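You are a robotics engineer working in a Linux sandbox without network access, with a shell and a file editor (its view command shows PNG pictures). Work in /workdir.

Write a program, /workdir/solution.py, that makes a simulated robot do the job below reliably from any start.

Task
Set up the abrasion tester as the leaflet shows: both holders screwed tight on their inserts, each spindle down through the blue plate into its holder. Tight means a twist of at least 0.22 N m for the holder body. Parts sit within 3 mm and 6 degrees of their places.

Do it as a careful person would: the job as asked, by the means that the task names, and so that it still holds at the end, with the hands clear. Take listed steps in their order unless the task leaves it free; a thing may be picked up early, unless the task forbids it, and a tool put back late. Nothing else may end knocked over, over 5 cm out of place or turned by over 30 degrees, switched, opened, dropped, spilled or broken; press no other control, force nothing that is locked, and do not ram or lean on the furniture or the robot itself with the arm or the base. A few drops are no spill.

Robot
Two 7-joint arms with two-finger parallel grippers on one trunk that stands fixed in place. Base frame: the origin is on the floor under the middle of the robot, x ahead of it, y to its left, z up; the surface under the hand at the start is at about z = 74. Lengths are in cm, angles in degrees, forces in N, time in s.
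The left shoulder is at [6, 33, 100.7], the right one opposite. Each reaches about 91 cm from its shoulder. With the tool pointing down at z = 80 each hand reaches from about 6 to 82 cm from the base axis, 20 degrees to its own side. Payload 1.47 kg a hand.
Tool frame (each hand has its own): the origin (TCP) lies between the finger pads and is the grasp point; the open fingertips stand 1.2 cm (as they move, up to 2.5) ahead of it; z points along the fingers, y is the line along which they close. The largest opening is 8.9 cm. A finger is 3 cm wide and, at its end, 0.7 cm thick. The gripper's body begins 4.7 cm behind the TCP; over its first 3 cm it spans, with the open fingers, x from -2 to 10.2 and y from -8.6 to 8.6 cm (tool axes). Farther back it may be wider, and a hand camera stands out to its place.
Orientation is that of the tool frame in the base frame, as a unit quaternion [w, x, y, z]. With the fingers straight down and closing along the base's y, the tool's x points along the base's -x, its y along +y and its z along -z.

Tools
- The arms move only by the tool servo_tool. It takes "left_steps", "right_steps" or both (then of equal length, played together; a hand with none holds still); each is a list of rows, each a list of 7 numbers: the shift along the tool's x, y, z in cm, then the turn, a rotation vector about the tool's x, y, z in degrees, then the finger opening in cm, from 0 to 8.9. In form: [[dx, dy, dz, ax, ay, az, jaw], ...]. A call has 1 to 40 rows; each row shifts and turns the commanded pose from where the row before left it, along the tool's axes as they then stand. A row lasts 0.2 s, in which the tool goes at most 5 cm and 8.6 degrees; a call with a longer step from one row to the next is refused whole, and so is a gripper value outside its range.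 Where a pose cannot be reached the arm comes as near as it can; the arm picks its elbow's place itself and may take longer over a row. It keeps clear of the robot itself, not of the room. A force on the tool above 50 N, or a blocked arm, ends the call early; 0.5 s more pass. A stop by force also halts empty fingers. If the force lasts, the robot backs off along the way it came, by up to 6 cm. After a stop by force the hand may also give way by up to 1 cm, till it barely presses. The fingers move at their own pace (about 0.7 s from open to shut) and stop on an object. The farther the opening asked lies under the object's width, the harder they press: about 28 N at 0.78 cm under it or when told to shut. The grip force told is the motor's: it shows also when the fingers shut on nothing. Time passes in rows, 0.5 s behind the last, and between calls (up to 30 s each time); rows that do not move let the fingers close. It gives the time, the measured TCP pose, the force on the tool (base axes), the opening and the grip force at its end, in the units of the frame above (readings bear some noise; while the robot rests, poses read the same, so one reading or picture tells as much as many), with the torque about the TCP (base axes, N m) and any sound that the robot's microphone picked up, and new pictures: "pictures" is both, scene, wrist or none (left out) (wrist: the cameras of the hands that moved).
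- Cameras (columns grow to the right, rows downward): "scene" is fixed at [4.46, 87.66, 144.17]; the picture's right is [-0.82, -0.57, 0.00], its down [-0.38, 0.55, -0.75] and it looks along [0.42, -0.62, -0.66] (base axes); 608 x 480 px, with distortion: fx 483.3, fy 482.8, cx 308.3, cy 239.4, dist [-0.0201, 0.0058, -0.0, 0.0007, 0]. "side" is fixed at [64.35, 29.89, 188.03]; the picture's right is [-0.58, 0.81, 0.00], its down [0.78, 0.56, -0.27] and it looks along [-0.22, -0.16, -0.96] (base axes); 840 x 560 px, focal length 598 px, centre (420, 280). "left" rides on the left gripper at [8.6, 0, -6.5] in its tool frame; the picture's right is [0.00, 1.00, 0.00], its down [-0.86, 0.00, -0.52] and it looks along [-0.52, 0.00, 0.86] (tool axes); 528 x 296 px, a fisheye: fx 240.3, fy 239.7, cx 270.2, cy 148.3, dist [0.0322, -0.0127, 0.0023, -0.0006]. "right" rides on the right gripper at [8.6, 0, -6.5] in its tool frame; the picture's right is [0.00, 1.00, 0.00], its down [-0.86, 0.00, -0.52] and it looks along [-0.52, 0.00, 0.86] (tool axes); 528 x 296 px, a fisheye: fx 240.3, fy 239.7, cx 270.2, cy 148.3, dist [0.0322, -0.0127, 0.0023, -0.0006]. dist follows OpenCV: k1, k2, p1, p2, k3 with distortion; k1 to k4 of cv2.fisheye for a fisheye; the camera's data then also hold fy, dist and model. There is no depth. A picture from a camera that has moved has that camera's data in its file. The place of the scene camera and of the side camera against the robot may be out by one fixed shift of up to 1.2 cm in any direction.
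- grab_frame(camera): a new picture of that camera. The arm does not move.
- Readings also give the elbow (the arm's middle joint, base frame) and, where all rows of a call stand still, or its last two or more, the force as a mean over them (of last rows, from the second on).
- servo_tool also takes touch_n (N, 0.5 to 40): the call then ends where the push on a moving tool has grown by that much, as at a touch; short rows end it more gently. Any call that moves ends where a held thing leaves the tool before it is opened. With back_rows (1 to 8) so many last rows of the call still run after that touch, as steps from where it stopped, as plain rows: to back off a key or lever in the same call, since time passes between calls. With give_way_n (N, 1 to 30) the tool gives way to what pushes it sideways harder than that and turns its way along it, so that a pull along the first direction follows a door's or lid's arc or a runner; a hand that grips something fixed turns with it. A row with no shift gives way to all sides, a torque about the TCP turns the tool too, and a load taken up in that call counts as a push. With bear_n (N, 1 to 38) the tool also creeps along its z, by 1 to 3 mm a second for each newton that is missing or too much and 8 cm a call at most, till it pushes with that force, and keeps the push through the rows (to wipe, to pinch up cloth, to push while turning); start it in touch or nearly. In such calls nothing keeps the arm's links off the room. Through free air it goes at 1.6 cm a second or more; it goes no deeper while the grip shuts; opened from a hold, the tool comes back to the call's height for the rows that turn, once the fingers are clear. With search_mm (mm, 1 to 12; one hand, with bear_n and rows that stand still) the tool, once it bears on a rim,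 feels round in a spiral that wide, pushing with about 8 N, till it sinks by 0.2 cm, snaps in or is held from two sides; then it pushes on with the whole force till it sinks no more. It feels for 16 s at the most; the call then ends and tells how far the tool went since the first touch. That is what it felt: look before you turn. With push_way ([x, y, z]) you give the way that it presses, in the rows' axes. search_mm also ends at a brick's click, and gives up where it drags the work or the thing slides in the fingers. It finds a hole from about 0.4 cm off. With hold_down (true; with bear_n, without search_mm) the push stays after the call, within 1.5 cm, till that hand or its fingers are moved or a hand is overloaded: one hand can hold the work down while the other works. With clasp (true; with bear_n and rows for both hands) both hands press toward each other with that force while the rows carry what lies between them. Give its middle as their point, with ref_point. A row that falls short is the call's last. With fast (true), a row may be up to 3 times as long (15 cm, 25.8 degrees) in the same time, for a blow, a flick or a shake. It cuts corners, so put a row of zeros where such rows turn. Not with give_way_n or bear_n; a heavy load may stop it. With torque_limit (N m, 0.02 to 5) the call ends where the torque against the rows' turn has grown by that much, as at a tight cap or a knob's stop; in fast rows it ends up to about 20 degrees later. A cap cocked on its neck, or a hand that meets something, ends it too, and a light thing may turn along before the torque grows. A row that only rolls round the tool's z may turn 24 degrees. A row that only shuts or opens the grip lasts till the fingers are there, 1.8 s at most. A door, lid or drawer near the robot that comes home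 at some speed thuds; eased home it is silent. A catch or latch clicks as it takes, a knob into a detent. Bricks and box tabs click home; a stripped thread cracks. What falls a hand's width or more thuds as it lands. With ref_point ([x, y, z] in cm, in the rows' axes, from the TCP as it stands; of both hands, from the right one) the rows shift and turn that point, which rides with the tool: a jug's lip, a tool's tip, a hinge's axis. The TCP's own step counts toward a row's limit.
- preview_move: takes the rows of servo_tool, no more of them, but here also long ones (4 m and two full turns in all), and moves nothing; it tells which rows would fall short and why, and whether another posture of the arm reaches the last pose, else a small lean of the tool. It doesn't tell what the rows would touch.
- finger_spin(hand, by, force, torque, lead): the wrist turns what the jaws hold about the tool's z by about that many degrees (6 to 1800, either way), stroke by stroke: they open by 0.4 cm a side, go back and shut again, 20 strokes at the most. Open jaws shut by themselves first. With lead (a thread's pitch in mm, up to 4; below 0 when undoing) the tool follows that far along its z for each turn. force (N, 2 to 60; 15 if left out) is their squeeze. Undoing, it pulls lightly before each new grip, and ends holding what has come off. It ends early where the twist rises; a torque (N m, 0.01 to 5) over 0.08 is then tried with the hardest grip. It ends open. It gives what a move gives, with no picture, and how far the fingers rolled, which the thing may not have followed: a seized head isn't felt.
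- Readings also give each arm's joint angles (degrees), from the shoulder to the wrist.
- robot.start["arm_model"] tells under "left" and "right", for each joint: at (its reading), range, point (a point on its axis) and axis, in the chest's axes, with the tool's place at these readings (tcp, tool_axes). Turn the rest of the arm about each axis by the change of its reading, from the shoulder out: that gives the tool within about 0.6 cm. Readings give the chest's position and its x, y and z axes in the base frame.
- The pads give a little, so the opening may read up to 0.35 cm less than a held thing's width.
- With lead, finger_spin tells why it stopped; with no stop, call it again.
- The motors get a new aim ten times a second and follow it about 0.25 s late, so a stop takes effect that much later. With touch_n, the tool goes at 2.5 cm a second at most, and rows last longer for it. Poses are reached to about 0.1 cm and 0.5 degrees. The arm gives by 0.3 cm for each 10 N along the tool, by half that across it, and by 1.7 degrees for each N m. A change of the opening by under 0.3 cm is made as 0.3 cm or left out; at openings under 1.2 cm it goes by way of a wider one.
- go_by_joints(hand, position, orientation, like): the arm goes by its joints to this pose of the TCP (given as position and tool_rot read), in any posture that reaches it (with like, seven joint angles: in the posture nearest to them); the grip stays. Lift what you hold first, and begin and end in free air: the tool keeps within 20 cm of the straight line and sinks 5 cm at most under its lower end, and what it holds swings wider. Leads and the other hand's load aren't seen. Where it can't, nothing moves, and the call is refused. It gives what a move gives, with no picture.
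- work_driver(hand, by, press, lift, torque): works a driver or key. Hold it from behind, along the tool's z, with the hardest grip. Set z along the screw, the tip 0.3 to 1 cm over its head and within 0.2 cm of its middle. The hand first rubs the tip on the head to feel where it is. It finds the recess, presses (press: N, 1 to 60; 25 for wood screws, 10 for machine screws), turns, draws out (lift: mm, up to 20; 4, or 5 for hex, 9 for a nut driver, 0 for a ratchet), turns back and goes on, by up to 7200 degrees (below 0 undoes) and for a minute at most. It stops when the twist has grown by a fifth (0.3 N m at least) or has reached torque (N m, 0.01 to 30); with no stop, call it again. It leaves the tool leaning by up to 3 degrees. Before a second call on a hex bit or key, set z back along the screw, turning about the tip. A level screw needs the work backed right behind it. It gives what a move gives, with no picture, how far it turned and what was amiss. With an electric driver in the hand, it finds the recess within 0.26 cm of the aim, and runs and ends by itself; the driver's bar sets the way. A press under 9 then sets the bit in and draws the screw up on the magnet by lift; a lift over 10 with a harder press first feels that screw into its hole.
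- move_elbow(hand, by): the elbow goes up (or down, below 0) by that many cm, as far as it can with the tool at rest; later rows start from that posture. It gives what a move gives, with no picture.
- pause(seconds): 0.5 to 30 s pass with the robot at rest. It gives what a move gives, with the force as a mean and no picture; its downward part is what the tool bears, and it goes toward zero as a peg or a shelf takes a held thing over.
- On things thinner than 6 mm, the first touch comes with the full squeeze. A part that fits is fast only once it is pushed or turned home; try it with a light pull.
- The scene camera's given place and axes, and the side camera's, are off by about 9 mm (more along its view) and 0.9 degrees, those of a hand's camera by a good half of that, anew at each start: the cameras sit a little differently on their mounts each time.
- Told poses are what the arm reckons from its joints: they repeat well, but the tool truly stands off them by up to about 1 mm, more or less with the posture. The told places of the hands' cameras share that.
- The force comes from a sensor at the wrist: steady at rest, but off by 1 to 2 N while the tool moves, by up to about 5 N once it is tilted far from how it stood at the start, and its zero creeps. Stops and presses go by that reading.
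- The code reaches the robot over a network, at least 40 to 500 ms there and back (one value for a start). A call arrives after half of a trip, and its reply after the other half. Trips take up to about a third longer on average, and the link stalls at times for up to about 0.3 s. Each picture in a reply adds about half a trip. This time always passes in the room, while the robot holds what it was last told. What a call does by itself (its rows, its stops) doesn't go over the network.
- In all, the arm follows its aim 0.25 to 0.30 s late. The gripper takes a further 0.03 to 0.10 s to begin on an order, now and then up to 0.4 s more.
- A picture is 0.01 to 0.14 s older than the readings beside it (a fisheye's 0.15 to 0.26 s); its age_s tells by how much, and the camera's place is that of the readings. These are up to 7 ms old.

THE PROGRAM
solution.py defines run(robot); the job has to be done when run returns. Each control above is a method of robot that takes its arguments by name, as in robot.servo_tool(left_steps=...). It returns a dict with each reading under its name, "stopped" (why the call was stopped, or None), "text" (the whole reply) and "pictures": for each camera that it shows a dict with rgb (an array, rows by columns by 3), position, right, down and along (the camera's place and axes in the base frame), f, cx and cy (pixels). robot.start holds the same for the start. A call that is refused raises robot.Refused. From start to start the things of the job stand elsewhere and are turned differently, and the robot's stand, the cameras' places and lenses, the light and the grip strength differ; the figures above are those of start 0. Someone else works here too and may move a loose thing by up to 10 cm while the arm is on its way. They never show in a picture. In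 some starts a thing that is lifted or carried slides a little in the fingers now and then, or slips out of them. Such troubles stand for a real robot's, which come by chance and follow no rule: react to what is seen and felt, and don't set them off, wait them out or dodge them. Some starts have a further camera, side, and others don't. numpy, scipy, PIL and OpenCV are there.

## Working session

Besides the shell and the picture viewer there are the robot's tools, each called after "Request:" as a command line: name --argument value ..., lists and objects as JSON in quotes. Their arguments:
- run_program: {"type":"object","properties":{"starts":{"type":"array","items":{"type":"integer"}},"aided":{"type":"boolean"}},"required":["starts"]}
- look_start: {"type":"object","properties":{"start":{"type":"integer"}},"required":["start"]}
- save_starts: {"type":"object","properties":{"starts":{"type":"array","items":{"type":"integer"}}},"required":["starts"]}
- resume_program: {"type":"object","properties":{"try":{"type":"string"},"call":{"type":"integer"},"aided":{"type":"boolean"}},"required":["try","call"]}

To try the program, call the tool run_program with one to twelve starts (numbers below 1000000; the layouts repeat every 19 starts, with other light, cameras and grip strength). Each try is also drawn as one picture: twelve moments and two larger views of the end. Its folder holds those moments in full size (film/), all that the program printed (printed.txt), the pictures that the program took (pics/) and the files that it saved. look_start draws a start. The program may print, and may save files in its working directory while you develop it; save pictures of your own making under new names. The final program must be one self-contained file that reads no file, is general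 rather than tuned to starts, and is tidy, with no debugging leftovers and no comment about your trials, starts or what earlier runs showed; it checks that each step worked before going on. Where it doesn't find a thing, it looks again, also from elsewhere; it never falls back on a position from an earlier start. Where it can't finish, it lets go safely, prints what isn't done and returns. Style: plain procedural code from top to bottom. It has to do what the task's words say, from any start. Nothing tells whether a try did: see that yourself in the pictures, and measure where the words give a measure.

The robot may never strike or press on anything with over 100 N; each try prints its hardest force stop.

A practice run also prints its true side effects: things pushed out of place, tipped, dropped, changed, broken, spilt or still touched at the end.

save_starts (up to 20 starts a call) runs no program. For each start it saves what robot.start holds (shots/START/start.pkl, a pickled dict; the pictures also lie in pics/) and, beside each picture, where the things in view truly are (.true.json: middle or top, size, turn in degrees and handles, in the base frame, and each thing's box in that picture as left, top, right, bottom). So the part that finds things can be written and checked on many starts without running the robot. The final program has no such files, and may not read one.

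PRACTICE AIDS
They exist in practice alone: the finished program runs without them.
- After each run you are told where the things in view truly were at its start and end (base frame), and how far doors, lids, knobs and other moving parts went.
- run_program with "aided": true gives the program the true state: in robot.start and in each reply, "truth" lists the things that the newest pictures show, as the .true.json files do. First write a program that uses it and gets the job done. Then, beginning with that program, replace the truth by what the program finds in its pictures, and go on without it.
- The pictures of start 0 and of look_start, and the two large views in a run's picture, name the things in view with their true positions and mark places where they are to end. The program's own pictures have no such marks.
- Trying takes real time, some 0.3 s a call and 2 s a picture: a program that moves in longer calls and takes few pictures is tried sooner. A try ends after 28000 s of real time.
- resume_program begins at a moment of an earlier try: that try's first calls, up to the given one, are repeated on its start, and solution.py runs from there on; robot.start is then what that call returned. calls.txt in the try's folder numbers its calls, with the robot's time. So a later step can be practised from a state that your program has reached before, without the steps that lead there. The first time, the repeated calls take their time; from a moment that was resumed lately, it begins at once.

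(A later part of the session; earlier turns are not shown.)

```bash
cd /workdir; head -c 9000 runs/043_start115/out.txt
```

```text
2 9 move_elbow left [  3. -27. -45. 124. -19.  76.  17.] [-29. -19. -20. 125.  -7.  73.   6.] 1.5s
8 25 move_elbow right [ 13.  27.  28.  81. -38.  54.  54.] [ 32.  24.   3.  82. -24.  49.  47.] 1.5s
13 36 move_elbow right [ 24. -42. -56. 123. -34.  85.  31.] [-26. -20. -22. 125.  -8.  74.   7.] 1.8s
14 37 go_by_joints right [-26. -20. -22. 125.  -8.  74.   7.] [-58. -18.   5. 126.   2.  72.  -2.] 1.6s
24 65 move_elbow left [-34.  -8.  42. 141.  18.  14. -14.] [-34.  -8.  42. 141.  18.  14. -14.] 1.1s
27 69 move_elbow left [-28.  31.  44.  89. -23.  70.  14.] [-22.  28.  36.  89. -18.  68.  11.] 1.3s
37 90 move_elbow left [-27.  18.  36. 102.  -1.  60. -74.] [-27.  18.  36. 102.  -1.  60. -74.] 1.1s
40 95 move_elbow left [ -33.   16.   46.  107.  -13.   62. -128.] [ -33.   16.   46.  107.  -13.   62. -128.] 1.1s
43 105 move_elbow left [-82. -20.  26. 125.   9.  74.  -8.] [-82. -20.  26. 125.   9.  74.  -8.] 1.1s
44 106 go_by_joints left [-82. -20.  26. 125.   9.  74.  -8.] [-58. -18.   6. 126.   2.  73.  -2.] 1.5s
46 114 move_elbow right [ 16.  53.  50.  71. -53.  45.  26.] [ 41.  42.  10.  74. -10.  34.   5.] 1.7s
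51 123 move_elbow right [ 29.  42.  27.  66.  -9.  73. -71.] [ 38.  39.  12.  66.   2.  72. -76.] 1.3s
61 142 calibrated 0.78 {'left': array([-0.31,  0.54, -0.77, -0.09,  0.16,  0.11]), 'right': array([0.09, 0.27, 0.95, 0.27, 0.32, 0.02])}
61 142 missing []
61 142 plan ring [46.2 69.  74. ] slant 0 [52.2 28.8 77.4] left lean 0/0 pad [0.   0.   2.48] yaws 50 0 cost 0.0
63 168 move_elbow right [ 39. -61. -59. 121. -48.  98.  44.] [-30. -19. -18. 126.  -6.  73.   5.] 2.2s
66 173   see see_closely ring [-0.25 -0.18  0.  ] sh 0.92 ev 0.77 err [0.1  0.02 0.  ] tilt 0/0
76 191 move_elbow left [-29.   4.  28. 126.  -3.  50.   1.] [-29.   4.  28. 126.  -3.  50.   1.] 1.1s
78 193   see aim base [-0.02 -0.05  0.  ] sh 0.79  err [ 0.05 -0.02  0.  ] tilt 0/0
78 193   aim slide 0.00 [([49.7, 45.3, 74.7], 0), ([52.1, 28.8, 83.6], 0)]
83 201   lowered True [-0.02 -0.02  0.11] [-0.3  0.2 -3.1] 0.91
87 206   see see_closely ring [0.02 0.11 0.  ] sh 0.76 ev 0.70 err [0.03 0.06 0.  ] tilt 0/0
87 206 plan ring [50.  45.2 74. ] slant 0 [67.8 29.1 77.4] left lean 0/0 pad [0.   0.   2.48] yaws 20 0 cost 0.0
90 211   see see_closely ring [-0.19  0.09  0.  ] sh 0.89 ev 0.76 err [0.11 0.04 0.  ] tilt 0/0
96 224 move_elbow left [-21.  35.  26.  85. -16.  64.   8.] [-11.  33.  13.  85.  -8.  63.   3.] 1.4s
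98 226   see aim base [ 0.01 -0.04  0.  ] sh 0.71  err [ 0.07 -0.01  0.  ] tilt 0/0
98 226   aim slide 0.00 [([67.8, 29.2, 83.6], 0), ([52.2, 28.8, 78.1], 0)]
101 232   lowered True [ 0.   -0.04  0.15] [-0.4 -0.1 -2.6] 0.91
105 237   see see_closely ring [0.06 0.1  0.  ] sh 0.69 ev 0.67 err [0.1  0.01 0.  ] tilt 0/0
105 237 plan cup [ 51.8 -17.5  74. ] slant 0 [67.8 29.1 78.8] left lean 0/0 pad [0.   0.   2.29] yaws 310 300 cost 1.4
108 244   see see_closely cup [ 0.01 -0.03  0.  ] sh 0.92 ev 0.72 err [-0.04 -0.03  0.  ] tilt 0/0
116 261 move_elbow left [-15.  36.  25.  85. -17.  62. -46.] [ -5.  34.  12.  85.  -8.  61. -52.] 1.3s
118 262   see aim base [-0.07 -0.01  0.  ] sh 0.70  err [-0.    0.03  0.  ] tilt 0/0
118 262   see aim cup [0.   0.   0.11] sh 0.80  err [ 0.01 -0.04  0.1 ] tilt 0/0
118 262   aim slide 0.00 
123 270   lowered True [0.01 0.01 0.02] [-0.2  0.1 -0.1] 4.79
127 276   see see_closely cup [ 0.05 -0.    0.  ] sh 0.86 ev 0.76 err [0.01 0.05 0.  ] tilt 0/0
127 276 plan cup [ 80.8 -16.8  74. ] slant 0 ASIDE [ 52.2 -17.3  76.8] lean 16 right lean 16/16 pad [-1.    0.    1.84] yaws 20 20 cost 10.1
131 296   see see_closely cup [ 0.13 -0.14  0.  ] sh 0.80 ev 0.76 err [-0.12  0.01  0.  ] tilt 0/0
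133 300 TROUBLE the fingers met something on the way to the cup
136 308 move_elbow right [  2.  44.  26.  66. -18.  74. -86.] [ 10.  42.  12.  66.  -9.  73. -91.] 1.3s
143 323 move_elbow right [ 28.  44. -31.  67.  22.  74. 137.] [ 24.  43. -22.  67.  16.  73. 140.] 1.3s
144 323  search [ 80.9 -16.9] [ 80.91 -16.86  73.97] ev 0.77 err [-0.08  0.03 -0.03] tilt 1/0
144 323 found cup [ 80.92 -16.87  74.  ] slant 0
144 323 plan cup [ 80.9 -16.9  74. ] slant 0 ASIDE [ 52.2 -17.3  76.8] lean 16 right lean 16/16 pad [-1.    0.    1.84] yaws 20 20 cost 11.3
147 342   see see_closely cup [-0.06 -0.05  0.  ] sh 0.80 ev 0.75 err [-0.14 -0.01  0.  ] tilt 0/0
149 346 TROUBLE the fingers met something on the way to the cup
158 366  search [ 80.9 -16.9] [ 80.94 -16.9   73.98] ev 0.77 err [-0.06 -0.   -0.02] tilt 0/0
158 366 found cup [ 80.94 -16.9   74.  ] slant 0
158 366 plan cup [ 80.9 -16.9  74. ] slant 0 ASIDE [ 52.2 -17.3  76.8] lean 16 right lean 16/16 pad [-1.    0.    1.84] yaws 350 20 cost 13.6
159 380 ODD servo_tool None ['right hand out of reach, approached as far as the arm can: row 11 (row 11: the arm is stretched; short by 0.5 cm and 4.0 degrees)']
160 385 TROUBLE the right arm cannot reach [ 81. -17.  80.]
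169 407  search [ 80.9 -16.9] [ 80.93 -16.89  73.96] ev 0.77 err [-0.06  0.   -0.04] tilt 1/0
169 407 found cup [ 80.94 -16.9   74.  ] slant 0
169 407 plan cup [ 80.9 -16.9  74. ] slant 0 ASIDE [ 52.2 -17.3  76.8] lean 16 right lean 16/16 pad [-1.    0.    1.84] yaws 350 20 cost 13.6
170 420 ODD servo_tool None ['right hand out of reach, approached as far as the arm can: row 11 (row 11: the arm is stretched; short by 0.8 cm and 7.0 degrees)']
171 426 TROUBLE the right arm cannot reach [ 81. -17.  80.]
180 448  search [ 80.9 -16.9] [ 80.94 -16.89  74.03] ev 0.76 err [-0.07  0.01  0.03] tilt 0/0
180 448 found cup [ 80.93 -16.89  74.  ] slant 0
180 448 plan cup [ 80.9 -16.9  74. ] slant 0 ASIDE [ 52.2 -17.3  76.8] lean 16 right lean 16/16 pad [-1.    0.    1.84] yaws 350 20 cost 13.6
181 462 ODD servo_tool None ['right hand out of reach, approached as far as the arm can: row 11 (row 11: the arm is stretched; short by 0.6 cm and 4.0 degrees)']
182 467 TROUBLE the right arm cannot reach [ 81. -17.  80.]
191 489  search [ 80.9 -16.9] [ 80.94 -16.86  73.98] ev 0.77 err [-0.05  0.03 -0.02] tilt 1/0
191 489 found cup [ 80.95 -16.87  74.  ] slant 0
191 489 plan cup [ 80.9 -16.9  74. ] slant 0 ASIDE [ 52.2 -17.3  76.8] lean 16 right lean 16/16 pad [-1.    0.    1.84] yaws 350 20 cost 13.5
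192 506 ODD servo_tool None ['right hand out of reach, approached as far as the arm can: row 12 (row 12: the arm is stretched; short by 0.8 cm and 7.0 degrees)']
193 512 TROUBLE the right arm cannot reach [ 81. -17.  80.]
202 533  search [ 80.9 -16.9] [ 80.91 -16.85  74.01] ev 0.77 err [-0.08  0.04  0.01] tilt 1/0
202 533 found cup [ 80.92 -16.86  74.  ] slant 0
202 533 plan cup [ 80.9 -16.9  74. ] slant 0 ASIDE [ 52.2 -17.3  76.8] lean 16 right lean 16/16 pad [-1.    0.    1.84] yaws 350 20 cost 13.6
203 550 ODD servo_tool None ['right hand out of reach, approached as far as the arm can: row 12 (row 12: the arm is stretched; short by 0.9 cm and 7.0 degrees)']
204 555 TROUBLE the right arm cannot reach [ 81. -17.  80.]
213 578 move_elbow right [ 29.  44. -31.  67.  22.  74. 137.] [ 23.  42. -21.  68.  15.  72. 140.] 1.2s
214 578  search [ 80.9 -16.9] [ 80.92 -16.88  74.02] ev 0.77 err [-0.07  0.01  0.02] tilt 1/0
214 578 found cup [ 80.93 -16.89  74.  ] slant 0
214 578 plan cup [ 80.9 -16.9  74. ] slant 0 ASIDE [ 52.2 -17.3  76.8] lean 16 right lean 16/16 pad [-1.    0.    1.84] yaws 350 20 cost 13.6
215 594 ODD servo_tool None ['right hand out of reach, approached as far as the arm can: row 11 (row 11: the arm is stretched; short by 0.8 cm and 7.0 degrees)']
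216 600 TROUBLE the right arm cannot reach [ 81. -17.  80.]
225 622  search [ 80.9 -16.9] [ 80.94 -16.88  74.01] ev 0.77 err [-0.06  0.01  0.  ] tilt 0/0
225 622 found cup [ 80.94 -16.89  74.  ] slant 0
225 622 plan cup [ 80.9 -16.9  74. ] slant 0 ASIDE [ 52.2 -17.3  76.8] lean 16 right lean 16/16 pad [-1.    0.    1.84] yaws 350 20 cost 13.6
226 641 ODD servo_tool None ['right hand out of reach, approached as far as the arm can: row 12 (row 12: the arm is stretched; short by 0.8 cm and 7.0 degrees)']
227 646 TROUBLE the right arm cannot reach [ 81. -17.  80.]
236 668  search [ 80.9 -16.9] [ 80.93 -16.88  73.97] ev 0.78 err [-0.07  0.01 -0.03] tilt 1/0
236 668 found cup [ 80.93 -16.89  74.  ] slant 0
236 668 plan cup [ 80.9 -16.9  74. ] slant 0 ASIDE [ 52.2 -17.3  76.8] lean 16 right lean 16/16 pad [-1.    0.    1.84] yaws 350 20 cost 13.6
237 687 ODD servo_tool None ['right hand out of reach, approached as far as the arm can: row 11 (row 11: the arm is stretched; short by 0.5 cm and 4.0 degrees)']
238 692 TROUBLE the right arm cannot reach [ 81. -17.  80.]
247 714  search [ 80.9 -16.9] [ 80.93 -16.87  73.99] ev 0.77 err [-0.07  0.02 -0.01] tilt 1/0
247 714 found cup [ 80.93 -16.88  74.  ] slant 0
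247 714 plan cup [ 80.9 -16.9  74. ] slant 0 ASIDE [ 52.2 -17.3  76.8] lean 16 right lean 16/16 pad [-1.    0.    1.84] yaws 350 20 cost 13.6
248 734 ODD servo_tool None ['right hand out of reach, approached as far as the arm can: row 11 (row 11: the arm is stretched; short by 0.4 cm and 4.0 degrees)']
249 740 TROUB
```

```bash
cd /workdir; cat motion.py
```

```text
import itertools
from contextlib import suppress

import cv2
import numpy as np
from scipy.ndimage import gaussian_filter1d, maximum_filter1d
from scipy.optimize import least_squares
from scipy.spatial.transform import Rotation

HANDS = ("left", "right")
BENCH = 74.0
BENCH_MIDDLE = (60, 17)
BENCH_HALF_SIZE = (44, 68)

# Per kind of part (cm): the width that is gripped, the height of the fingertips over the
# part's foot, how much wider the fingers open, and the part's radius and height.
PARTS = {
    "ring": dict(width=0.8, tips=0.2, spare=1.7, radius=6.0, height=1.4),
    "cup": dict(width=4.8, tips=0.2, spare=1.6, radius=2.4, height=1.4),
    "insert": dict(width=1.2, tips=0.75, spare=1.6, radius=1.9, height=1.9),
    "body": dict(width=2.1, tips=2.05, spare=1.6, radius=2.2, height=3.3),
    "ball": dict(width=1.9, tips=0.25, spare=1.4, radius=0.95, height=1.9),
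    "plate": dict(width=1.6, tips=0.8, spare=1.8, radius=14.4, height=3.2),
    "spindle": dict(width=0.8, tips=6.7, spare=1.7, radius=1.0, height=9.6),
    "weight": dict(width=5.0, tips=0.3, spare=1.6, radius=2.5, height=2.7),
}

# For a part that lies in any way: the width that is gripped, how far up its axis the pads may meet
# it, and the slant (degrees) from which it still falls back on its foot.
RESCUES = {
    "ring": (0.8, [0.85], 10), "cup": (4.8, [0.75], 55), "insert": (3.8, [0.3], 50), "body": (4.3, [1.3], 30),
    "ball": (1.9, [0.95], 180), "plate": (1.6, [2.2], 10), "spindle": (0.8, [8.2, 9.2, 3.2, 1.2], 0), "weight": (5.0, [1.35], 30),
}

# The tester's base in its own frame: origin on the bench under its middle, x along its
# length, y toward the three pins.
DISCS = [(7.8, -2.0), (-7.8, -2.0)]
BALL_CUPS = [(11.2, 5.7), (-11.2, 5.7), (0.0, -4.0)]
PINS = [(5.5, 6.0), (-5.5, 6.0), (0.0, 4.7)]
CRANKS = [(x + 0.7, y) for x, y in PINS]
BUSHINGS = [(7.8, -2.9), (-7.8, -2.9)]

# The leaflet's steps: the part, the thing that it goes on, its places in that thing's frame, and
# three heights over the bench: of its foot in place, of the first thing that the foot can meet
# on the way down, and of a ledge that the fingertips cannot pass.
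STEPS = [
    ("ring", "base", DISCS, 3.4, 5.5, 4.8),
    ("cup", "base", DISCS, 4.8, 4.8, 0),
    ("insert", "cup", [(0, 0)], 5.1, 6.2, 6.35),
    ("body", "cup", [(0, 0)], 5.9, 7.0, 0),
    ("ball", "base", BALL_CUPS, 7.65, 8.4, 8.45),
    ("plate", "base", [(0, 0.9)], 9.6, 10.8, 0),
    ("spindle", "plate", BUSHINGS, 7.7, 12.2, 0),
    ("weight", "plate", BUSHINGS, 13.85, 17.3, 0),
]

COUNTS = dict(leaflet=1, stand=1, plate=1, ring=2, weight=2, cup=2, body=2, insert=2, ball=3)
SOCKETS = (4.0, 8.6)
STAND_TOP = 0.6
RING_WALL = 5.6
PARKED_JOINTS = [-51, -20, 0, 120, 0, 80, 0]
HANDLE_LENGTH = 5.2
GRIP_GIVE = 1.0
SWEEP_SHIFTS = (0, 6, -6)
TOLERANCES = dict(ring=0.5, cup=0.22, body=0.7, ball=1.0, weight=0.6)
SHOULDER = 1.95
THREAD_TRAVEL = 0.35
HARD_PUSH = 42
LONGEST_LAG = 3.7
TIGHT = 0.26
AWKWARD = 18
UPRIGHT = Rotation.identity()
LEANS = (0, 7, -7, 12, -15, 16, 22, -22, 30, -30, 37, 45, 52, 60)

state = {}


class Trouble(Exception):
    """A step went wrong in a way that may be tried again."""


class GiveUp(Exception):
    """The job cannot be finished."""


# ---------------------------------------------------------------- arms

def command(name, **arguments):
    try:
        state["reply"] = getattr(state["robot"], name)(**arguments)
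    except state["robot"].Refused as refusal:
        raise Trouble(f"the robot refused a move ({refusal})")
    return state["reply"]


def reading(hand, name):
    return np.array(state["reply"][f"{hand}_{name}"], float)


def tool_pose(hand):
    w, x, y, z = reading(hand, "tool_rot")
    return reading(hand, "position"), Rotation.from_quat([x, y, z, w])


def wrap(angle):
    return (angle + 180) % 360 - 180


def about_z(angle):
    return Rotation.from_euler("z", angle, degrees=True)


def attitude(yaw, lean=0.0):
    """Fingers down, the camera on the side given by yaw, the fingers leaning toward that side."""
    return Rotation.from_euler("ZYX", [yaw, -lean, 180], degrees=True)


def yaw_and_lean(hand):
    x, y, z = tool_pose(hand)[1].as_matrix().T
    return np.degrees(np.arctan2(y[0], -y[1])), np.degrees(np.arctan2(x[2], -z[2]))


def shoulder(hand):
    return np.array(state["robot"].start["arm_model"][hand]["point"][0]) + state["robot"].start["chest position"]


def bearing(hand, position):
    """Direction from the shoulder; the wrist is in the middle of its range at this yaw."""
    away = position - shoulder(hand)
    return np.degrees(np.arctan2(away[1], away[0]))


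def unit_across(vector, axis):
    across = vector - (vector @ axis) * axis
    return across / (np.linalg.norm(across) + 1e-9)


def wrist_joint(hand, position, rotation):
    axis = rotation.apply([0, 0, 1])
    back = position - 24.7 * axis
    return back + 7.6 * unit_across(shoulder(hand) - back, axis)


def stretch(hand, position, rotation):
    """Distance from the shoulder to the wrist joint; the straight arm measures 64.9."""
    return np.linalg.norm(wrist_joint(hand, position, rotation) - shoulder(hand))


def fingertip(gap):
    """How far the fingertips stand ahead of the TCP at this opening."""
    return np.sqrt(5.5 ** 2 - (gap / 2 - 0.9) ** 2) - 3.0


def play(hand, rows, **options):
    """Sends rows (without their finger opening) in as many calls as it takes."""
    rows = [[*map(float, row), state["jaw"][hand]] for row in rows]
    for first in range(0, len(rows), 40):
        reply = command("servo_tool", **{hand + "_steps": rows[first:first + 40]}, **options)
        if reply["stopped"]:
            break
    return reply["stopped"]


def still(count):
    return [[0] * 6] * count


def set_jaw(hand, opening):
    state["jaw"][hand] = float(np.clip(opening, 0, 8.9))
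    play(hand, still(4))


def path_to(hand, position, yaw, lean, pace):
    """Poses from here to there; the wrist turns the way that stays inside its range."""
    here, (yaw_now, lean_now) = reading(hand, "position"), yaw_and_lean(hand)
    wrist = reading(hand, "joint angles")[6] * (1 if hand == "left" else -1) + bearing(hand, here)
    yaw_now = wrist + wrap(yaw_now - wrist)
    yaw = bearing(hand, position) + wrap(yaw - bearing(hand, position))
    count = int(max(np.linalg.norm(position - here) / pace, np.hypot(yaw - yaw_now, lean - lean_now) / 7.5)) + 1
    return [(here + t * (position - here), attitude(yaw_now + t * (yaw - yaw_now), lean_now + t * (lean - lean_now)))
            for t in np.arange(1, count + 1) / count]


def holds(hand, width):
    return abs(reading(hand, "finger_gap") - width) < 0.35 and reading(hand, "grasp_force") > 5


def lose_hold(hand):
    """Notes that the hand's part is loose again, about where it was held."""
    thing, state["held"][hand] = state["held"][hand], None
    position, rotation = tool_pose(hand)
    foot = position + rotation.apply(thing["grip"]["in_tool"])
    thing.update(at=np.r_[foot[:2], BENCH], yaw=thing["yaw"] + yaw_and_lean(hand)[0] - thing["grip"]["take_yaw"], tilt=UPRIGHT)


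def follow(hand, poses, touch=None, slack=1.0):
    """Takes the hand through these poses; with touch, tells whether it met something."""
    rows = [[*r0.inv().apply(p1 - p0), *(r0.inv() * r1).as_rotvec(degrees=True)]
            for (p0, r0), (p1, r1) in zip([tool_pose(hand)] + poses, poses)]
    stopped = play(hand, rows + still(1), **({"touch_n": touch} if touch else {}))
    thing, position = state["held"][hand], reading(hand, "position")
    if thing and not holds(hand, thing["grip"]["width"]):
        lose_hold(hand)
        raise Trouble(f"the {thing['kind']} slipped out")
    if stopped and touch:
        return True
    if stopped or np.linalg.norm(position - poses[-1][0]) > slack:
        raise Trouble(f"the {hand} arm did not get to {poses[-1][0].round()}")
    return False


def move(hand, position, yaw=None, lean=None, pace=4.0, touch=None):
    """Moves in a straight line, by pace (cm) a row."""
    if yaw is None:
        yaw, lean = yaw_and_lean(hand)
    return follow(hand, path_to(hand, np.array(position, float), yaw, lean, pace), touch)


def rise(hand, by, pace=2.0):
    move(hand, reading(hand, "position") + [0, 0, by], pace=pace)


def settle(hand, position, yaw, lean, pace=4.0):
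    """Moves, then takes out what the arm's own error has left."""
    for _ in range(4):
        here, rotation = tool_pose(hand)
        if np.linalg.norm(here - position) < 0.06 and (rotation.inv() * attitude(yaw, lean)).magnitude() < 0.006:
            break
        move(hand, position, yaw, lean, pace)


def nudge(hand, shift, tilt=(0, 0, 0), spin=0.0, count=1, **options):
    """Shifts and tilts the commanded pose (base axes) and rolls the tool, keeping any push."""
    into_tool = tool_pose(hand)[1].inv()
    row = np.r_[into_tool.apply(shift), into_tool.apply(tilt)[:2], spin] / count
    return play(hand, [row] * count + still(3), **options)


# ---------------------------------------------------------------- keeping clear

def things_of(kind):
    return [thing for thing in state["things"] if thing["kind"] == kind]


def orientation(thing):
    return thing.get("tilt", UPRIGHT) * about_z(thing["yaw"])


def axis_of(thing):
    return orientation(thing).apply([0, 0, 1])


def slant(thing):
    return np.degrees(np.arccos(np.clip(axis_of(thing)[2], -1, 1)))


def placed_at(thing, points):
    """Points of a thing's own frame in the robot's frame."""
    return orientation(thing).apply(np.array(points, float)) + thing["at"]


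def block(thing, x, y, half_x, half_y, radius, height):
    """An upright obstacle with a rounded rectangle as its plan."""
    return [*placed_at(thing, [x, y, height]), thing["yaw"], half_x, half_y, radius]


def blocks_of(thing):
    kind = thing["kind"]
    if slant(thing) > 1:
        radius, height = PARTS[kind]["radius"], PARTS[kind]["height"]
        return [[*placed_at(thing, [0, 0, z])[:2], placed_at(thing, hull(kind))[:, 2].max(), 0, 0, 0, radius]
                for z in np.linspace(0, height, 6)]
    if kind == "base":
        return ([block(thing, 0, 0, 15.8, 9.3, 0, 3.4)] + [block(thing, x, y, 0, 0, 5.2, 4.8) for x, y in DISCS]
                + [block(thing, x, y, 0, 0, 1.3, 8.4) for x, y in BALL_CUPS]
                + [block(thing, x, y, 0, 0, 1.5, 9.1) for x, y in CRANKS]
                + [block(thing, x, y, 0, 0, 0.6, 10.8) for x, y in PINS])
    if kind == "stand":
        return [block(thing, 0, 0, 11.2, 2.8, 0, STAND_TOP)] + [block(thing, x, 0, 0, 0, 1.3, 3.6) for x in SOCKETS]
    if kind == "leaflet":
        return [block(thing, (17.3 + k) / 2, 0, (16.7 - k) / 2, 22, 0, 1.8 * (k + 1)) for k in range(16)]
    if kind == "plate":
        return ([block(thing, 0, 0, 12.8, 6.6, 0, 0.5), block(thing, 0, 0, 2.6, 0.8, 0, 3.2)]
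                + [block(thing, x, -2.9, 0, 0, 1.2, 2.6) for x in (-7.8, 7.8)])
    if kind == "spindle":
        return [block(thing, 0, 0, 0, 0, 1.0, 6.2), block(thing, 0, 0, 0, 0, 0.42, 9.6)]
    return [block(thing, 0, 0, 0, 0, PARTS[kind]["radius"], PARTS[kind]["height"])]


def obstacles(without=None):
    found = [b for thing in state["things"] if thing is not without for b in blocks_of(thing)]
    return np.array(found + [[*shoulder(hand)[:2], 135, 0, 0, 0, 12] for hand in HANDS])


def grid(xs, ys, zs):
    return np.array(list(itertools.product(xs, ys, zs)), float)


def finger_points(gap, side):
    sections = [(0, 1.5, 0.7), (0.9, 1.5, 0.7), (1.7, 1.5, 1.4), (3, 1.5, 1.4), (4, 2, 3.3), (5.5, 2, 3.6), (7, 2, 4.2)]
    return np.vstack([grid(np.linspace(-wide, wide, 5), side * (gap / 2 + np.linspace(0, thick, 3)), [fingertip(gap) - back])
                      for back, wide, thick in sections])


def gripper_points(gap):
    """Points on the fingers, the housing and the camera, in the tool frame."""
    around = np.radians(np.arange(0, 360, 9))
    housing = [np.c_[size * 5.2 * np.cos(around), size * 6.2 * np.sin(around), np.full(40, z)]
               for size, z in ((0.55, -7.6), (0.7, -7.6), (0.85, -7.6), *[(1, z) for z in (-7.6, -8.6, -10, -12, -14, -17, -20)])]
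    camera = grid(np.linspace(3, 10.4, 6), np.linspace(-2.2, 2.2, 4), (-4.7, -8, -11))
    return np.vstack([finger_points(gap, 1), finger_points(gap, -1), *housing, camera])


def with_wrist(hand, position, rotation, points):
    """Points of the tool frame in the robot's frame, and the underside of the wrist joint."""
    underside = grid(*[np.linspace(-4, 4, 5)] * 2, [-6]) + wrist_joint(hand, position, rotation)
    return np.vstack([rotation.apply(points) + position, underside])


def load_points(kind, grip):
    """The outline of a held part, in the tool frame; the plate counts as a disc."""
    points = np.vstack([circle(radius, 0)[:, 0] for radius in (14.4, 10, 5)]) if kind == "plate" else hull(kind)
    return grip["in_tool"] + attitude(0, grip["lean"]).inv().apply(points)


def distances_in_plan(points, blocks):
    offset = points[:, None, :2] - blocks[:, :2]
    cos, sin = np.cos(np.radians(blocks[:, 3])), np.sin(np.radians(blocks[:, 3]))
    along = np.maximum(abs(offset[..., 0] * cos + offset[..., 1] * sin) - blocks[:, 4], 0)
    across = np.maximum(abs(offset[..., 1] * cos - offset[..., 0] * sin) - blocks[:, 5], 0)
    return np.hypot(along, across) - blocks[:, 6]


def clearances(points, blocks):
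    """Least distance of the points from each block."""
    return np.maximum(distances_in_plan(points, blocks), points[:, 2:] - blocks[:, 2]).min(0)


def clear_height(hand, position, rotation):
    """The least height of the TCP at which the hand and its load pass over everything at that place."""
    thing = state["held"][hand]
    points = gripper_points(state["jaw"][hand])
    points = with_wrist(hand, position, rotation, np.vstack([points, load_points(thing["kind"], thing["grip"])]) if thing else points)
    blocks = obstacles(without=thing)[:-len(HANDS)]
    lacking = np.max(blocks[:, 2] - points[:, 2:], where=distances_in_plan(points, blocks) < 1.8, initial=BENCH - points[:, 2].min())
    return position[2] + lacking + 1.8


def upright(start, height, rotation):
    """Poses straight up or down from a place, and a short rest at the end."""
    count = int(abs(height - start[2]) / 2) + 1
    return [(np.r_[start[:2], z], rotation) for z in [*np.linspace(start[2], height, count + 1)[1:], height]]


def travel(hand, position, yaw, lean, pace=4.0):
    """Goes up, across and down, clear of all things; a load is carried no higher than it has to be."""
    here, rotation = tool_pose(hand)
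    path = [(here, rotation)] + path_to(hand, np.r_[position[:2], here[2]], yaw, lean, pace)
    lowest = here[2] if state["held"][hand] else max(min(here[2], BENCH + 17), position[2])
    heights = np.array([max(lowest, clear_height(hand, *pose)) for pose in path])
    heights[[0, -1]] = np.maximum(heights[[0, -1]], [here[2], position[2]])
    heights = maximum_filter1d(heights, 3)
    heights = np.minimum(np.maximum.accumulate(heights), np.maximum.accumulate(heights[::-1])[::-1])
    heights = np.max(heights - 2.5 * abs(np.arange(len(path))[:, None] - np.arange(len(path))), axis=1)
    across = [(np.r_[p[:2], height], r) for (p, r), height in zip(path[1:], heights[1:])]
    follow(hand, upright(here, heights[0], rotation) + across + across[-1:], slack=np.inf)
    if np.linalg.norm(reading(hand, "position") - across[-1][0]) > 4:
        inward = (shoulder(hand) + [35, 0, 0] - reading(hand, "position")) * [1, 1, 0]
        nudge(hand, 10 * inward / max(np.linalg.norm(inward), 10), count=5, touch_n=5)
        raise Trouble(f"the {hand} arm cannot reach {position.round()}")
    if abs(reading(hand, "joint angles")[2]) > 25:
        command("move_elbow", hand=hand, by=30)
    if np.linalg.norm(reading(hand, "position") - position) > 0.5:
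        move(hand, position, yaw, lean, pace=2.0)


def arm_astray(hand, by):
    """Tells if the elbow has sunk by that much, or the wrist has twisted over."""
    joints = reading(hand, "joint angles")
    return abs(joints[2]) > by or abs(joints[4]) > by + 20 or joints[5] < 10


def park(hand):
    """Takes the hand to its own side of the bench, out of the other arm's way, with the elbow up."""
    spot = shoulder(hand) + [24, 30 if hand == "left" else -30, 2]
    for _ in range(2):
        if np.linalg.norm(reading(hand, "position") - spot) > 3:
            with suppress(Trouble):
                travel(hand, spot, bearing(hand, spot), 0)
    if arm_astray(hand, 20) or np.linalg.norm(reading(hand, "position") - spot) > 3:
        x, y, z, w = attitude(bearing(hand, spot)).as_quat().tolist()
        command("go_by_joints", hand=hand, position=spot.tolist(), orientation=[w, x, y, z], like=PARKED_JOINTS)


def take_turn(hand):
    park(HANDS[1 - HANDS.index(hand)])
    if arm_astray(hand, 50):
        park(hand)


# ---------------------------------------------------------------- choosing grips

def make_grip(hand, width, pad, height, aside, lean, take_lean):
    """The spot `pad` of the tool frame meets the part `height` up its axis and `aside` from it.

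    The part is taken at take_lean and stands upright when the tool has the lean `lean`."""
    in_tool = np.add(pad, [0, aside, 0]) + attitude(0, lean).inv().apply([0, 0, -height])
    return dict(hand=hand, width=width, pad=np.array(pad), height=height, aside=aside, lean=lean, take_lean=take_lean, in_tool=in_tool)


def take_position(thing, grip, yaw):
    rotation, axis = attitude(yaw, grip["take_lean"]), axis_of(thing)
    across = unit_across(rotation.apply([0, 1, 0]), axis)
    return thing["at"] + grip["height"] * axis - grip["aside"] * across - rotation.apply(grip["pad"])


def release_point(kind, goal):
    """Where the part's foot is when the fingers let go: in its place, or as deep as the ledge lets them."""
    return np.r_[goal["at"][:2], max(goal["at"][2], goal["ledge"] - PARTS[kind]["tips"])]


def swept_points(kind, width):
    return np.vstack([gripper_points(width + extra) for extra in (0, PARTS[kind]["spare"])])


def pose_cost(hand, position, yaw, lean, points, blocks):
    """How awkward this pose of the hand is; infinite if it cannot be taken."""
    rotation = attitude(yaw, lean)
    reach = [stretch(hand, position + [0, 0, up], rotation) for up in (0, 14)]
    turn = abs(wrap(yaw - bearing(hand, position)))
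    if reach[0] > 63.7 or reach[1] > 64.8 or min(reach) < 17 or turn > 170:
        return np.inf
    points = with_wrist(hand, position, rotation, points)
    lowest = points[:, 2].min()
    gaps = clearances(points, blocks[(blocks[:, 2] > lowest) & (distances_in_plan(position[None], blocks)[0] < 35)])
    if lowest < BENCH + 0.1 or np.any(gaps < -0.25):
        return np.inf
    failed = sum(3 / (1 + (wrap(yaw - tried_yaw) / 40) ** 2 + ((lean - tried_lean) / 40) ** 2)
                 for arm, place, tried_yaw, tried_lean in state["misses"] if arm == hand and np.linalg.norm((place - position)[:2]) < 4)
    return (3 * np.sum(np.maximum(1.5 - gaps, 0) ** 2) + 300 * np.sum(np.maximum(0.12 - gaps, 0)) + 0.4 * max(max(reach) - 59, 0)
            + 0.2 * max(28 - min(reach), 0) + (turn / 150) ** 4 + turn / 600 + 0.6 * max(turn - 150, 0) + failed)


def leaving_costs(thing, grip, goal, yaws):
    """For each yaw, how awkward it is to set the part in its place with this grip."""
    blocks, points = obstacles(without=thing), swept_points(thing["kind"], grip["width"])
    blocks = blocks[np.hypot(*(blocks[:, :2] - goal["at"][:2]).T) > 1]
    positions = [release_point(thing["kind"], goal) - attitude(yaw, grip["lean"]).apply(grip["in_tool"]) for yaw in yaws]
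    return np.array([pose_cost(grip["hand"], position, yaw, grip["lean"], points, blocks) for position, yaw in zip(positions, yaws)])


def ways_to_hold(thing, width):
    """The width between the fingers, how far from the part's axis they meet, and the yaws that will do."""
    x, y, _ = axis_of(thing)
    around = np.arange(0, 360, 10) + np.degrees(np.arctan2(y, x))
    if thing["kind"] == "plate":
        return [(width, 0, thing["yaw"] + np.array([0, 180])), (HANDLE_LENGTH, 0, thing["yaw"] + np.array([90, 270]))]
    return [(width, aside, around) for aside in ((RING_WALL, -RING_WALL) if thing["kind"] == "ring" else (0,))]


def upright_grip(thing, goal):
    """The best grip with which a standing part goes straight to the goal."""
    kind, best = thing["kind"], dict(cost=np.inf)
    blocks = obstacles(without=thing)
    blocks = blocks[np.hypot(*(blocks[:, :2] - thing["at"][:2]).T) > 1]
    for lean, hand, (width, aside, yaws) in itertools.product((0, 12, 20, 28, 36), HANDS, ways_to_hold(thing, PARTS[kind]["width"])):
        handicap = (lean / 10) ** 1.5 + 5 * (width == HANDLE_LENGTH)
        if handicap > best["cost"]:
            continue
        from_corner = 1.5 if lean == 0 or kind in ("plate", "spindle") else 1.0
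        height = PARTS[kind]["tips"] + from_corner * np.sin(np.radians(lean))
        grip = make_grip(hand, width, [from_corner - 1.5, 0, fingertip(width)], height, aside, lean, lean)
        points = swept_points(kind, width)
        taking = np.array([pose_cost(hand, take_position(thing, grip, yaw), yaw, lean, points, blocks) for yaw in yaws])
        if np.isinf(taking.min()):
            continue
        later = yaws + goal["yaw"] - thing["yaw"] if kind == "plate" else yaws
        leaving = leaving_costs(thing, grip, goal, later)
        first, second = [np.argmin(taking + leaving)] * 2 if kind == "plate" else (taking.argmin(), leaving.argmin())
        cost = handicap + taking[first] + leaving[second]
        if cost < best["cost"]:
            best = dict(grip, cost=cost, take_yaw=yaws[first], leave_yaw=later[second])
    return best


def all_grips(thing):
    """The ways to take a part as it lies, each at its best yaw and with the cost of taking it so."""
    kind, axis, blocks = thing["kind"], axis_of(thing), obstacles(without=thing)
    girth, heights, _ = RESCUES[kind]
    sideways = (0,) if kind in ("ring", "plate", "spindle") else (0, 0.5, -0.5, 1, -1)
    grips = {}
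    for width, aside, yaws in ways_to_hold(thing, girth):
        points = swept_points(kind, width)
        for yaw, take_lean in itertools.product(yaws, LEANS):
            forward, across, up = about_z(-yaw).apply(axis)
            askew, lean = np.degrees(np.arcsin(abs(across))), wrap(take_lean + np.degrees(np.arctan2(forward, up)))
            if askew > 21 or (kind in ("ring", "plate") and not -20 < lean < 40):
                continue
            for hand, height, x, depth in itertools.product(HANDS, heights, sideways, (1.3, 0.7, 0.45, 0.25)):
                cost = (askew / 9) ** 2 + (take_lean / 35) ** 2 + abs(x) + 0.6 / depth + 3 * (width == HANDLE_LENGTH or height != heights[0])
                alike = hand, height, round(lean / 7)
                to_beat = grips.get(alike, dict(cost=np.inf))["cost"]
                if cost < to_beat:
                    grip = make_grip(hand, width, [x, 0, fingertip(width) - depth], height, aside, lean, take_lean)
                    cost += pose_cost(hand, take_position(thing, grip, yaw), yaw, take_lean, points, blocks)
                    if cost < to_beat:
                        grips[alike] = dict(grip, cost=cost, take_yaw=yaw)
    return list(grips.values())


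def lying_spindle_grip(thing, goal, grips):
    """The best grip with which a lying spindle can be stood straight into its place."""
    best, yaws = dict(cost=np.inf), np.arange(0, 360, 10)
    for grip in grips:
        if -45 < grip["lean"] < 92 and grip["height"] > 8:
            leaving = leaving_costs(thing, grip, goal, yaws)
            cost = grip["cost"] + leaving.min() + (grip["lean"] / 45) ** 2
            if cost < best["cost"]:
                best = dict(grip, cost=cost, leave_yaw=yaws[leaving.argmin()])
    return best


def free_spots(thing):
    """The roomiest places on the bench that lie between the parts' first places, central ones first."""
    spots = np.array([(a + b) / 2 for a, b in itertools.combinations_with_replacement(state["first places"], 2)])
    room = distances_in_plan(spots, obstacles(without=thing)).min(1) - PARTS[thing["kind"]]["radius"] - 4 * (thing["kind"] == "spindle")
    merit = np.minimum(room, 6) - 10 * (room < 1) - np.hypot(spots[:, 0] - 50, spots[:, 1]) / 12
    chosen = []
    for spot in spots[np.argsort(-merit)]:
        if all(np.linalg.norm(spot - other) > 8 for other in chosen):
            chosen.append(spot)
    return chosen[:5]


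def slant_cost(kind, degrees):
    """What it means to leave a part on the bench at this slant: a spindle can only lie, the rest should stand."""
    if kind == "spindle":
        return abs(degrees - 90) / 3
    return 0 if kind == "ball" else degrees / 12 + 8 * (degrees > RESCUES[kind][2])


def aside_grip(thing, grips):
    """The best grip, spot and pose with which a part is set on the bench, as near to upright as it can be."""
    kind, best = thing["kind"], dict(cost=np.inf)
    blocks, spots = obstacles(without=thing), free_spots(thing)
    options = [(grip["cost"] + slant_cost(kind, abs(wrap(grip["lean"] - lean))) + (lean / 35) ** 2, k, lean)
               for k, grip in enumerate(grips) for lean in (*LEANS, np.clip(grip["lean"], -30, 60))]
    for least, k, lean in sorted(options):
        if least > best["cost"] - 0.5:
            break
        grip = grips[k]
        points, load = swept_points(kind, grip["width"]), load_points(kind, grip)
        lowest_of_load, lowest_of_hand = (attitude(0, lean).apply(p)[:, 2].min() for p in (load, points))
        drop = max(lowest_of_load - lowest_of_hand + 0.15, 0)
        for (rank, spot), yaw in itertools.product(enumerate(spots), range(0, 360, 20)):
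            position = np.r_[(spot - attitude(yaw, lean).apply(load.mean(0)))[:2], BENCH + 0.15 - min(lowest_of_load, lowest_of_hand)]
            cost = least + 4 * drop + 0.2 * rank + pose_cost(grip["hand"], position, yaw, lean, points, blocks)
            if cost < best["cost"]:
                best = dict(grip, cost=cost, leave_yaw=yaw, leave_lean=lean, leave_position=position)
    return best
```

```bash
cd /workdir; cat aided.py; sed -n 125,165p runs/043_start115/calls.txt | cut -c1-260; ls runs/043_start115 runs/043_start115/pics | head -30
```

```text
import pickle, sys
LOG = {}
NAMES = {'clamp ring': 'ring', 'specimen cup': 'cup', 'pressing insert': 'insert', 'holder body': 'body', 'steel ball': 'ball',
         'guide plate': 'plate', 'spindle': 'spindle', 'loading weight': 'weight', 'abrasion tester base': 'base', 'spindle stand': 'stand', 'leaflet': 'leaflet'}
np.set_printoptions(precision=2, suppress=True, linewidth=200, legacy='1.25')
def note(*a):
    if 'out' not in LOG: LOG['out'] = open('out.txt', 'w', buffering=1)
    print('%d %.0f' % (LOG.get('n', 0), state['reply']['time']), *a, file=LOG['out'])
def caller(k=2): return sys._getframe(k).f_code.co_name
def detail(name, a, r):
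    if 'log' not in LOG: LOG['log'] = open('log.txt', 'w', buffering=1)
    h = a.get('hand') or ('left' if 'left_steps' in a else 'right')
    rows = np.array(a.get(h + '_steps') or [[0] * 7])
    f = sys._getframe(2); names = []
    while f and len(names) < 5: names.append(f.f_code.co_name); f = f.f_back
    print(LOG['n'], '%.0f' % r['time'], h[0], '<'.join(n for n in names if n not in ('play', 'g', 'follow')), len(rows), rows[:, :6].sum(0), 'jaw %.1f' % rows[-1, 6], '->', reading(h, 'position'), np.round(yaw_and_lean(h), 1),
          'F', reading(h, 'wrist_force').round(1), 'T', reading(h, 'torque'), 'gap', reading(h, 'finger_gap'), reading(h, 'joint angles').round().astype(int), (r['stopped'] or '')[:70], file=LOG['log'])
_command = command
def command(name, **a):
    t = state['reply']['time']; j = {h: reading(h, 'joint angles').round() for h in HANDS}
    LOG['n'] = LOG.get('n', 0) + 1
    r = _command(name, **a)
    detail(name, a, r)
    odd = [l for l in r['text'].split('\n') if ('out of reach' in l and name != 'move_elbow') or 'sound' in l or 'heard' in l]
    if odd or (r['stopped'] and 'touch_n' not in a and 'torque_limit' not in a): note('ODD', name, r['stopped'], odd)
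    if name != 'servo_tool': note(name, a['hand'], j[a['hand']], reading(a['hand'], 'joint angles').round(), '%.1fs' % (r['time'] - t))
    return r
_look = look
class Grab:
    def __init__(self, robot): self.robot = robot
    def __getattr__(self, k): return getattr(self.robot, k)
    def grab_frame(self, camera):
        LOG['n'] = LOG.get('n', 0) + 1
        LOG['r'] = self.robot.grab_frame(camera=camera); return LOG['r']
def look(hand):
    if not isinstance(state['robot'], Grab): state['robot'] = Grab(state['robot'])
    view = _look(hand); r = LOG['r']
    if 'f' not in LOG: LOG['f'] = open('views.pkl', 'wb')
    p = dict(r['pictures'][hand]); p['png'] = cv2.imencode('.png', p.pop('rgb'))[1]
    pos, rot = tool_pose(hand)
    pickle.dump(dict(tag=caller(), hand=hand, pic=p, truth=r.get('truth'), pos=pos, quat=rot.as_quat(), gap=view['gap'], time=state['reply']['time'], joints=reading(hand, 'joint angles'), call=LOG['n'], state=snapshot()), LOG['f']); LOG['f'].flush()
    T = view['truth'] = r.get('truth') or []
    old = LOG.get('T')
    if old and [t['name'] for t in old] == [t['name'] for t in T]:
        for a, b in zip(old, T):
            if np.linalg.norm(np.subtract(a['centre'], b['centre'])) > .18 and (NAMES[a['name']] != LOG.get('kind') or caller() in ('view_of',)): note('MOVED', a['name'], a['centre'], b['centre'], b['tilt'])
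    LOG['T'] = T
    return view
def snapshot(): return {k: v for k, v in state.items() if k not in ('robot', 'reply', 'first views')}
def error_of(view, m):
    c = [t for t in view.get('truth') or [] if NAMES[t['name']] == m['kind']]
    if not c: return ''
    mid = placed_at(m, [0, 0, PARTS[m['kind']]['height'] / 2 if m['kind'] in PARTS else 5.4])
    t = min(c, key=lambda t: np.linalg.norm(t['centre'] - mid))
    return 'err %s tilt %.0f/%s' % (mid - t['centre'], slant(m), t['tilt'])
_measure = measure
def measure(views, thing, free, span=0.6):
    m = _measure(views, thing, free, span)
    LOG['view'] = views[-1]
    if len(views) == 1: note('  see', caller(), thing['kind'], m['at'] - thing['at'], 'sh %.2f' % m['share'], 'ev %.2f' % evidence(views, m) if caller() == 'see_closely' else '', error_of(views[0], m))
    return m
def noisy(cls):
    def init(self, *a): Exception.__init__(self, *a); note(type(self).__name__.upper(), *a)
    cls.__init__ = init
noisy(Trouble); noisy(GiveUp)
def logged(name, after=None, before=None):
    f = globals()[name]
    def g(*a, **k):
        if before: before(*a, **k)
        r = f(*a, **k)
        if after: after(r, *a, **k)
        return r
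    globals()[name] = g
def plan_note(thing, goal, g):
    LOG['kind'] = thing['kind']
    note('plan', thing['kind'], thing['at'].round(1), 'slant %.0f' % slant(thing), goal['at'].round(1) if goal else 'ASIDE %s lean %.0f' % (g['leave_position'].round(1), g['leave_lean']), g['hand'],
         'lean %.0f/%.0f' % (g['take_lean'], g['lean']), 'pad', g['pad'], 'yaws %.0f %.0f cost %.1f' % (g['take_yaw'], g['leave_yaw'], g['cost']))
logged('serve', before=plan_note)
logged('calibrate', lambda r, *a: note('calibrated %.2f' % r, state['correction']))
logged('take_stock', lambda r, *a: note('missing', r))
logged('find_again', lambda r, t, g: note('found', t['kind'], t['at'], 'slant %.0f' % slant(t)))
logged('search_near', lambda r, t, p, g: note(' search', p[:2].round(1), r['at'], 'ev %.2f' % r['evidence'], error_of(LOG['view'], r)))
logged('stray_places', lambda r, *a: note(' strays', [p[:2].round(1).tolist() for p in r]))
logged('lower_into_place', lambda r, h, p, *a: note('  lowered', r, reading(h, 'position') - p, reading(h, 'wrist_force'), reading(h, 'finger_gap')))
logged('tighten', lambda r, h, n: note('  tight', r, LOG.get('pz', 0) - n[2]))
logged('push', lambda r, h, *a: LOG.update(pz=reading(h, 'position')[2]))
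logged('aim', lambda r, t, g: note('  aim slide %.2f' % r, [(x['centre'], x['tilt']) for x in LOG['T'] if NAMES[x['name']] == 'ring'] if t['kind'] == 'ring' else ''))
logged('look_down_on', lambda r, h, t: note('  down on', t['kind'], h, 'disc', r[0] - t['at'][:2], 'off', r[1]['at'][:2] - r[0], 'sh %.2f' % r[1]['share'], true_off(t)))
def true_off(t):
    T = LOG.get('T') or []; b = [x for x in T if NAMES[x['name']] == 'base']; c = [x for x in T if NAMES[x['name']] == dict(body='cup').get(t['kind'], t['kind'])]
    if not b or not c: return ''
    c = min(c, key=lambda x: np.linalg.norm(x['centre'] - t['at']))
    return 'true %s tilt %s' % (min([(np.subtract(c['centre'], b[0]['centre']) - about_z(b[0]['yaw']).apply([*d, 0]))[:2] for d in DISCS], key=np.linalg.norm), c['tilt'])
125 274.1 s servo_tool
126 275.9 s servo_tool
127 276.2 s grab_frame
128 288.3 s servo_tool
129 293.9 s servo_tool
130 296.1 s servo_tool
131 296.3 s grab_frame
132 298.1 s servo_tool
133 300.0 s servo_tool
134 301.8 s servo_tool
135 306.8 s servo_tool
136 308.1 s move_elbow
137 308.3 s grab_frame
138 313.1 s servo_tool
139 313.4 s grab_frame
140 317.3 s servo_tool
141 317.6 s grab_frame
142 321.3 s servo_tool
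143 322.6 s move_elbow
144 322.8 s grab_frame
145 339.7 s servo_tool
146 341.9 s servo_tool
147 342.1 s grab_frame
148 343.9 s servo_tool
149 345.6 s servo_tool
150 347.4 s servo_tool
151 352.4 s servo_tool
152 352.7 s grab_frame
153 357.3 s servo_tool
154 357.5 s grab_frame
155 361.5 s servo_tool
156 361.8 s grab_frame
157 365.5 s servo_tool
158 365.8 s grab_frame
159 379.5 s servo_tool
160 384.9 s servo_tool
161 386.5 s servo_tool
162 393.6 s servo_tool
163 393.9 s grab_frame
164 398.5 s servo_tool
165 398.7 s grab_frame
runs/043_start115:
calls.txt
film
film.png
log.txt
out.txt
pics
printed.txt
solution.py
views.pkl

runs/043_start115/pics:
000_left.json
000_left.png
000_right.json
000_right.png
000_scene.json
000_scene.png
000_side.json
000_side.png
006_right.json
006_right.png
008_right.json
008_right.png
012_right.json
012_right.png
015_right.json
015_right.png
022_left.json
022_left.png
```

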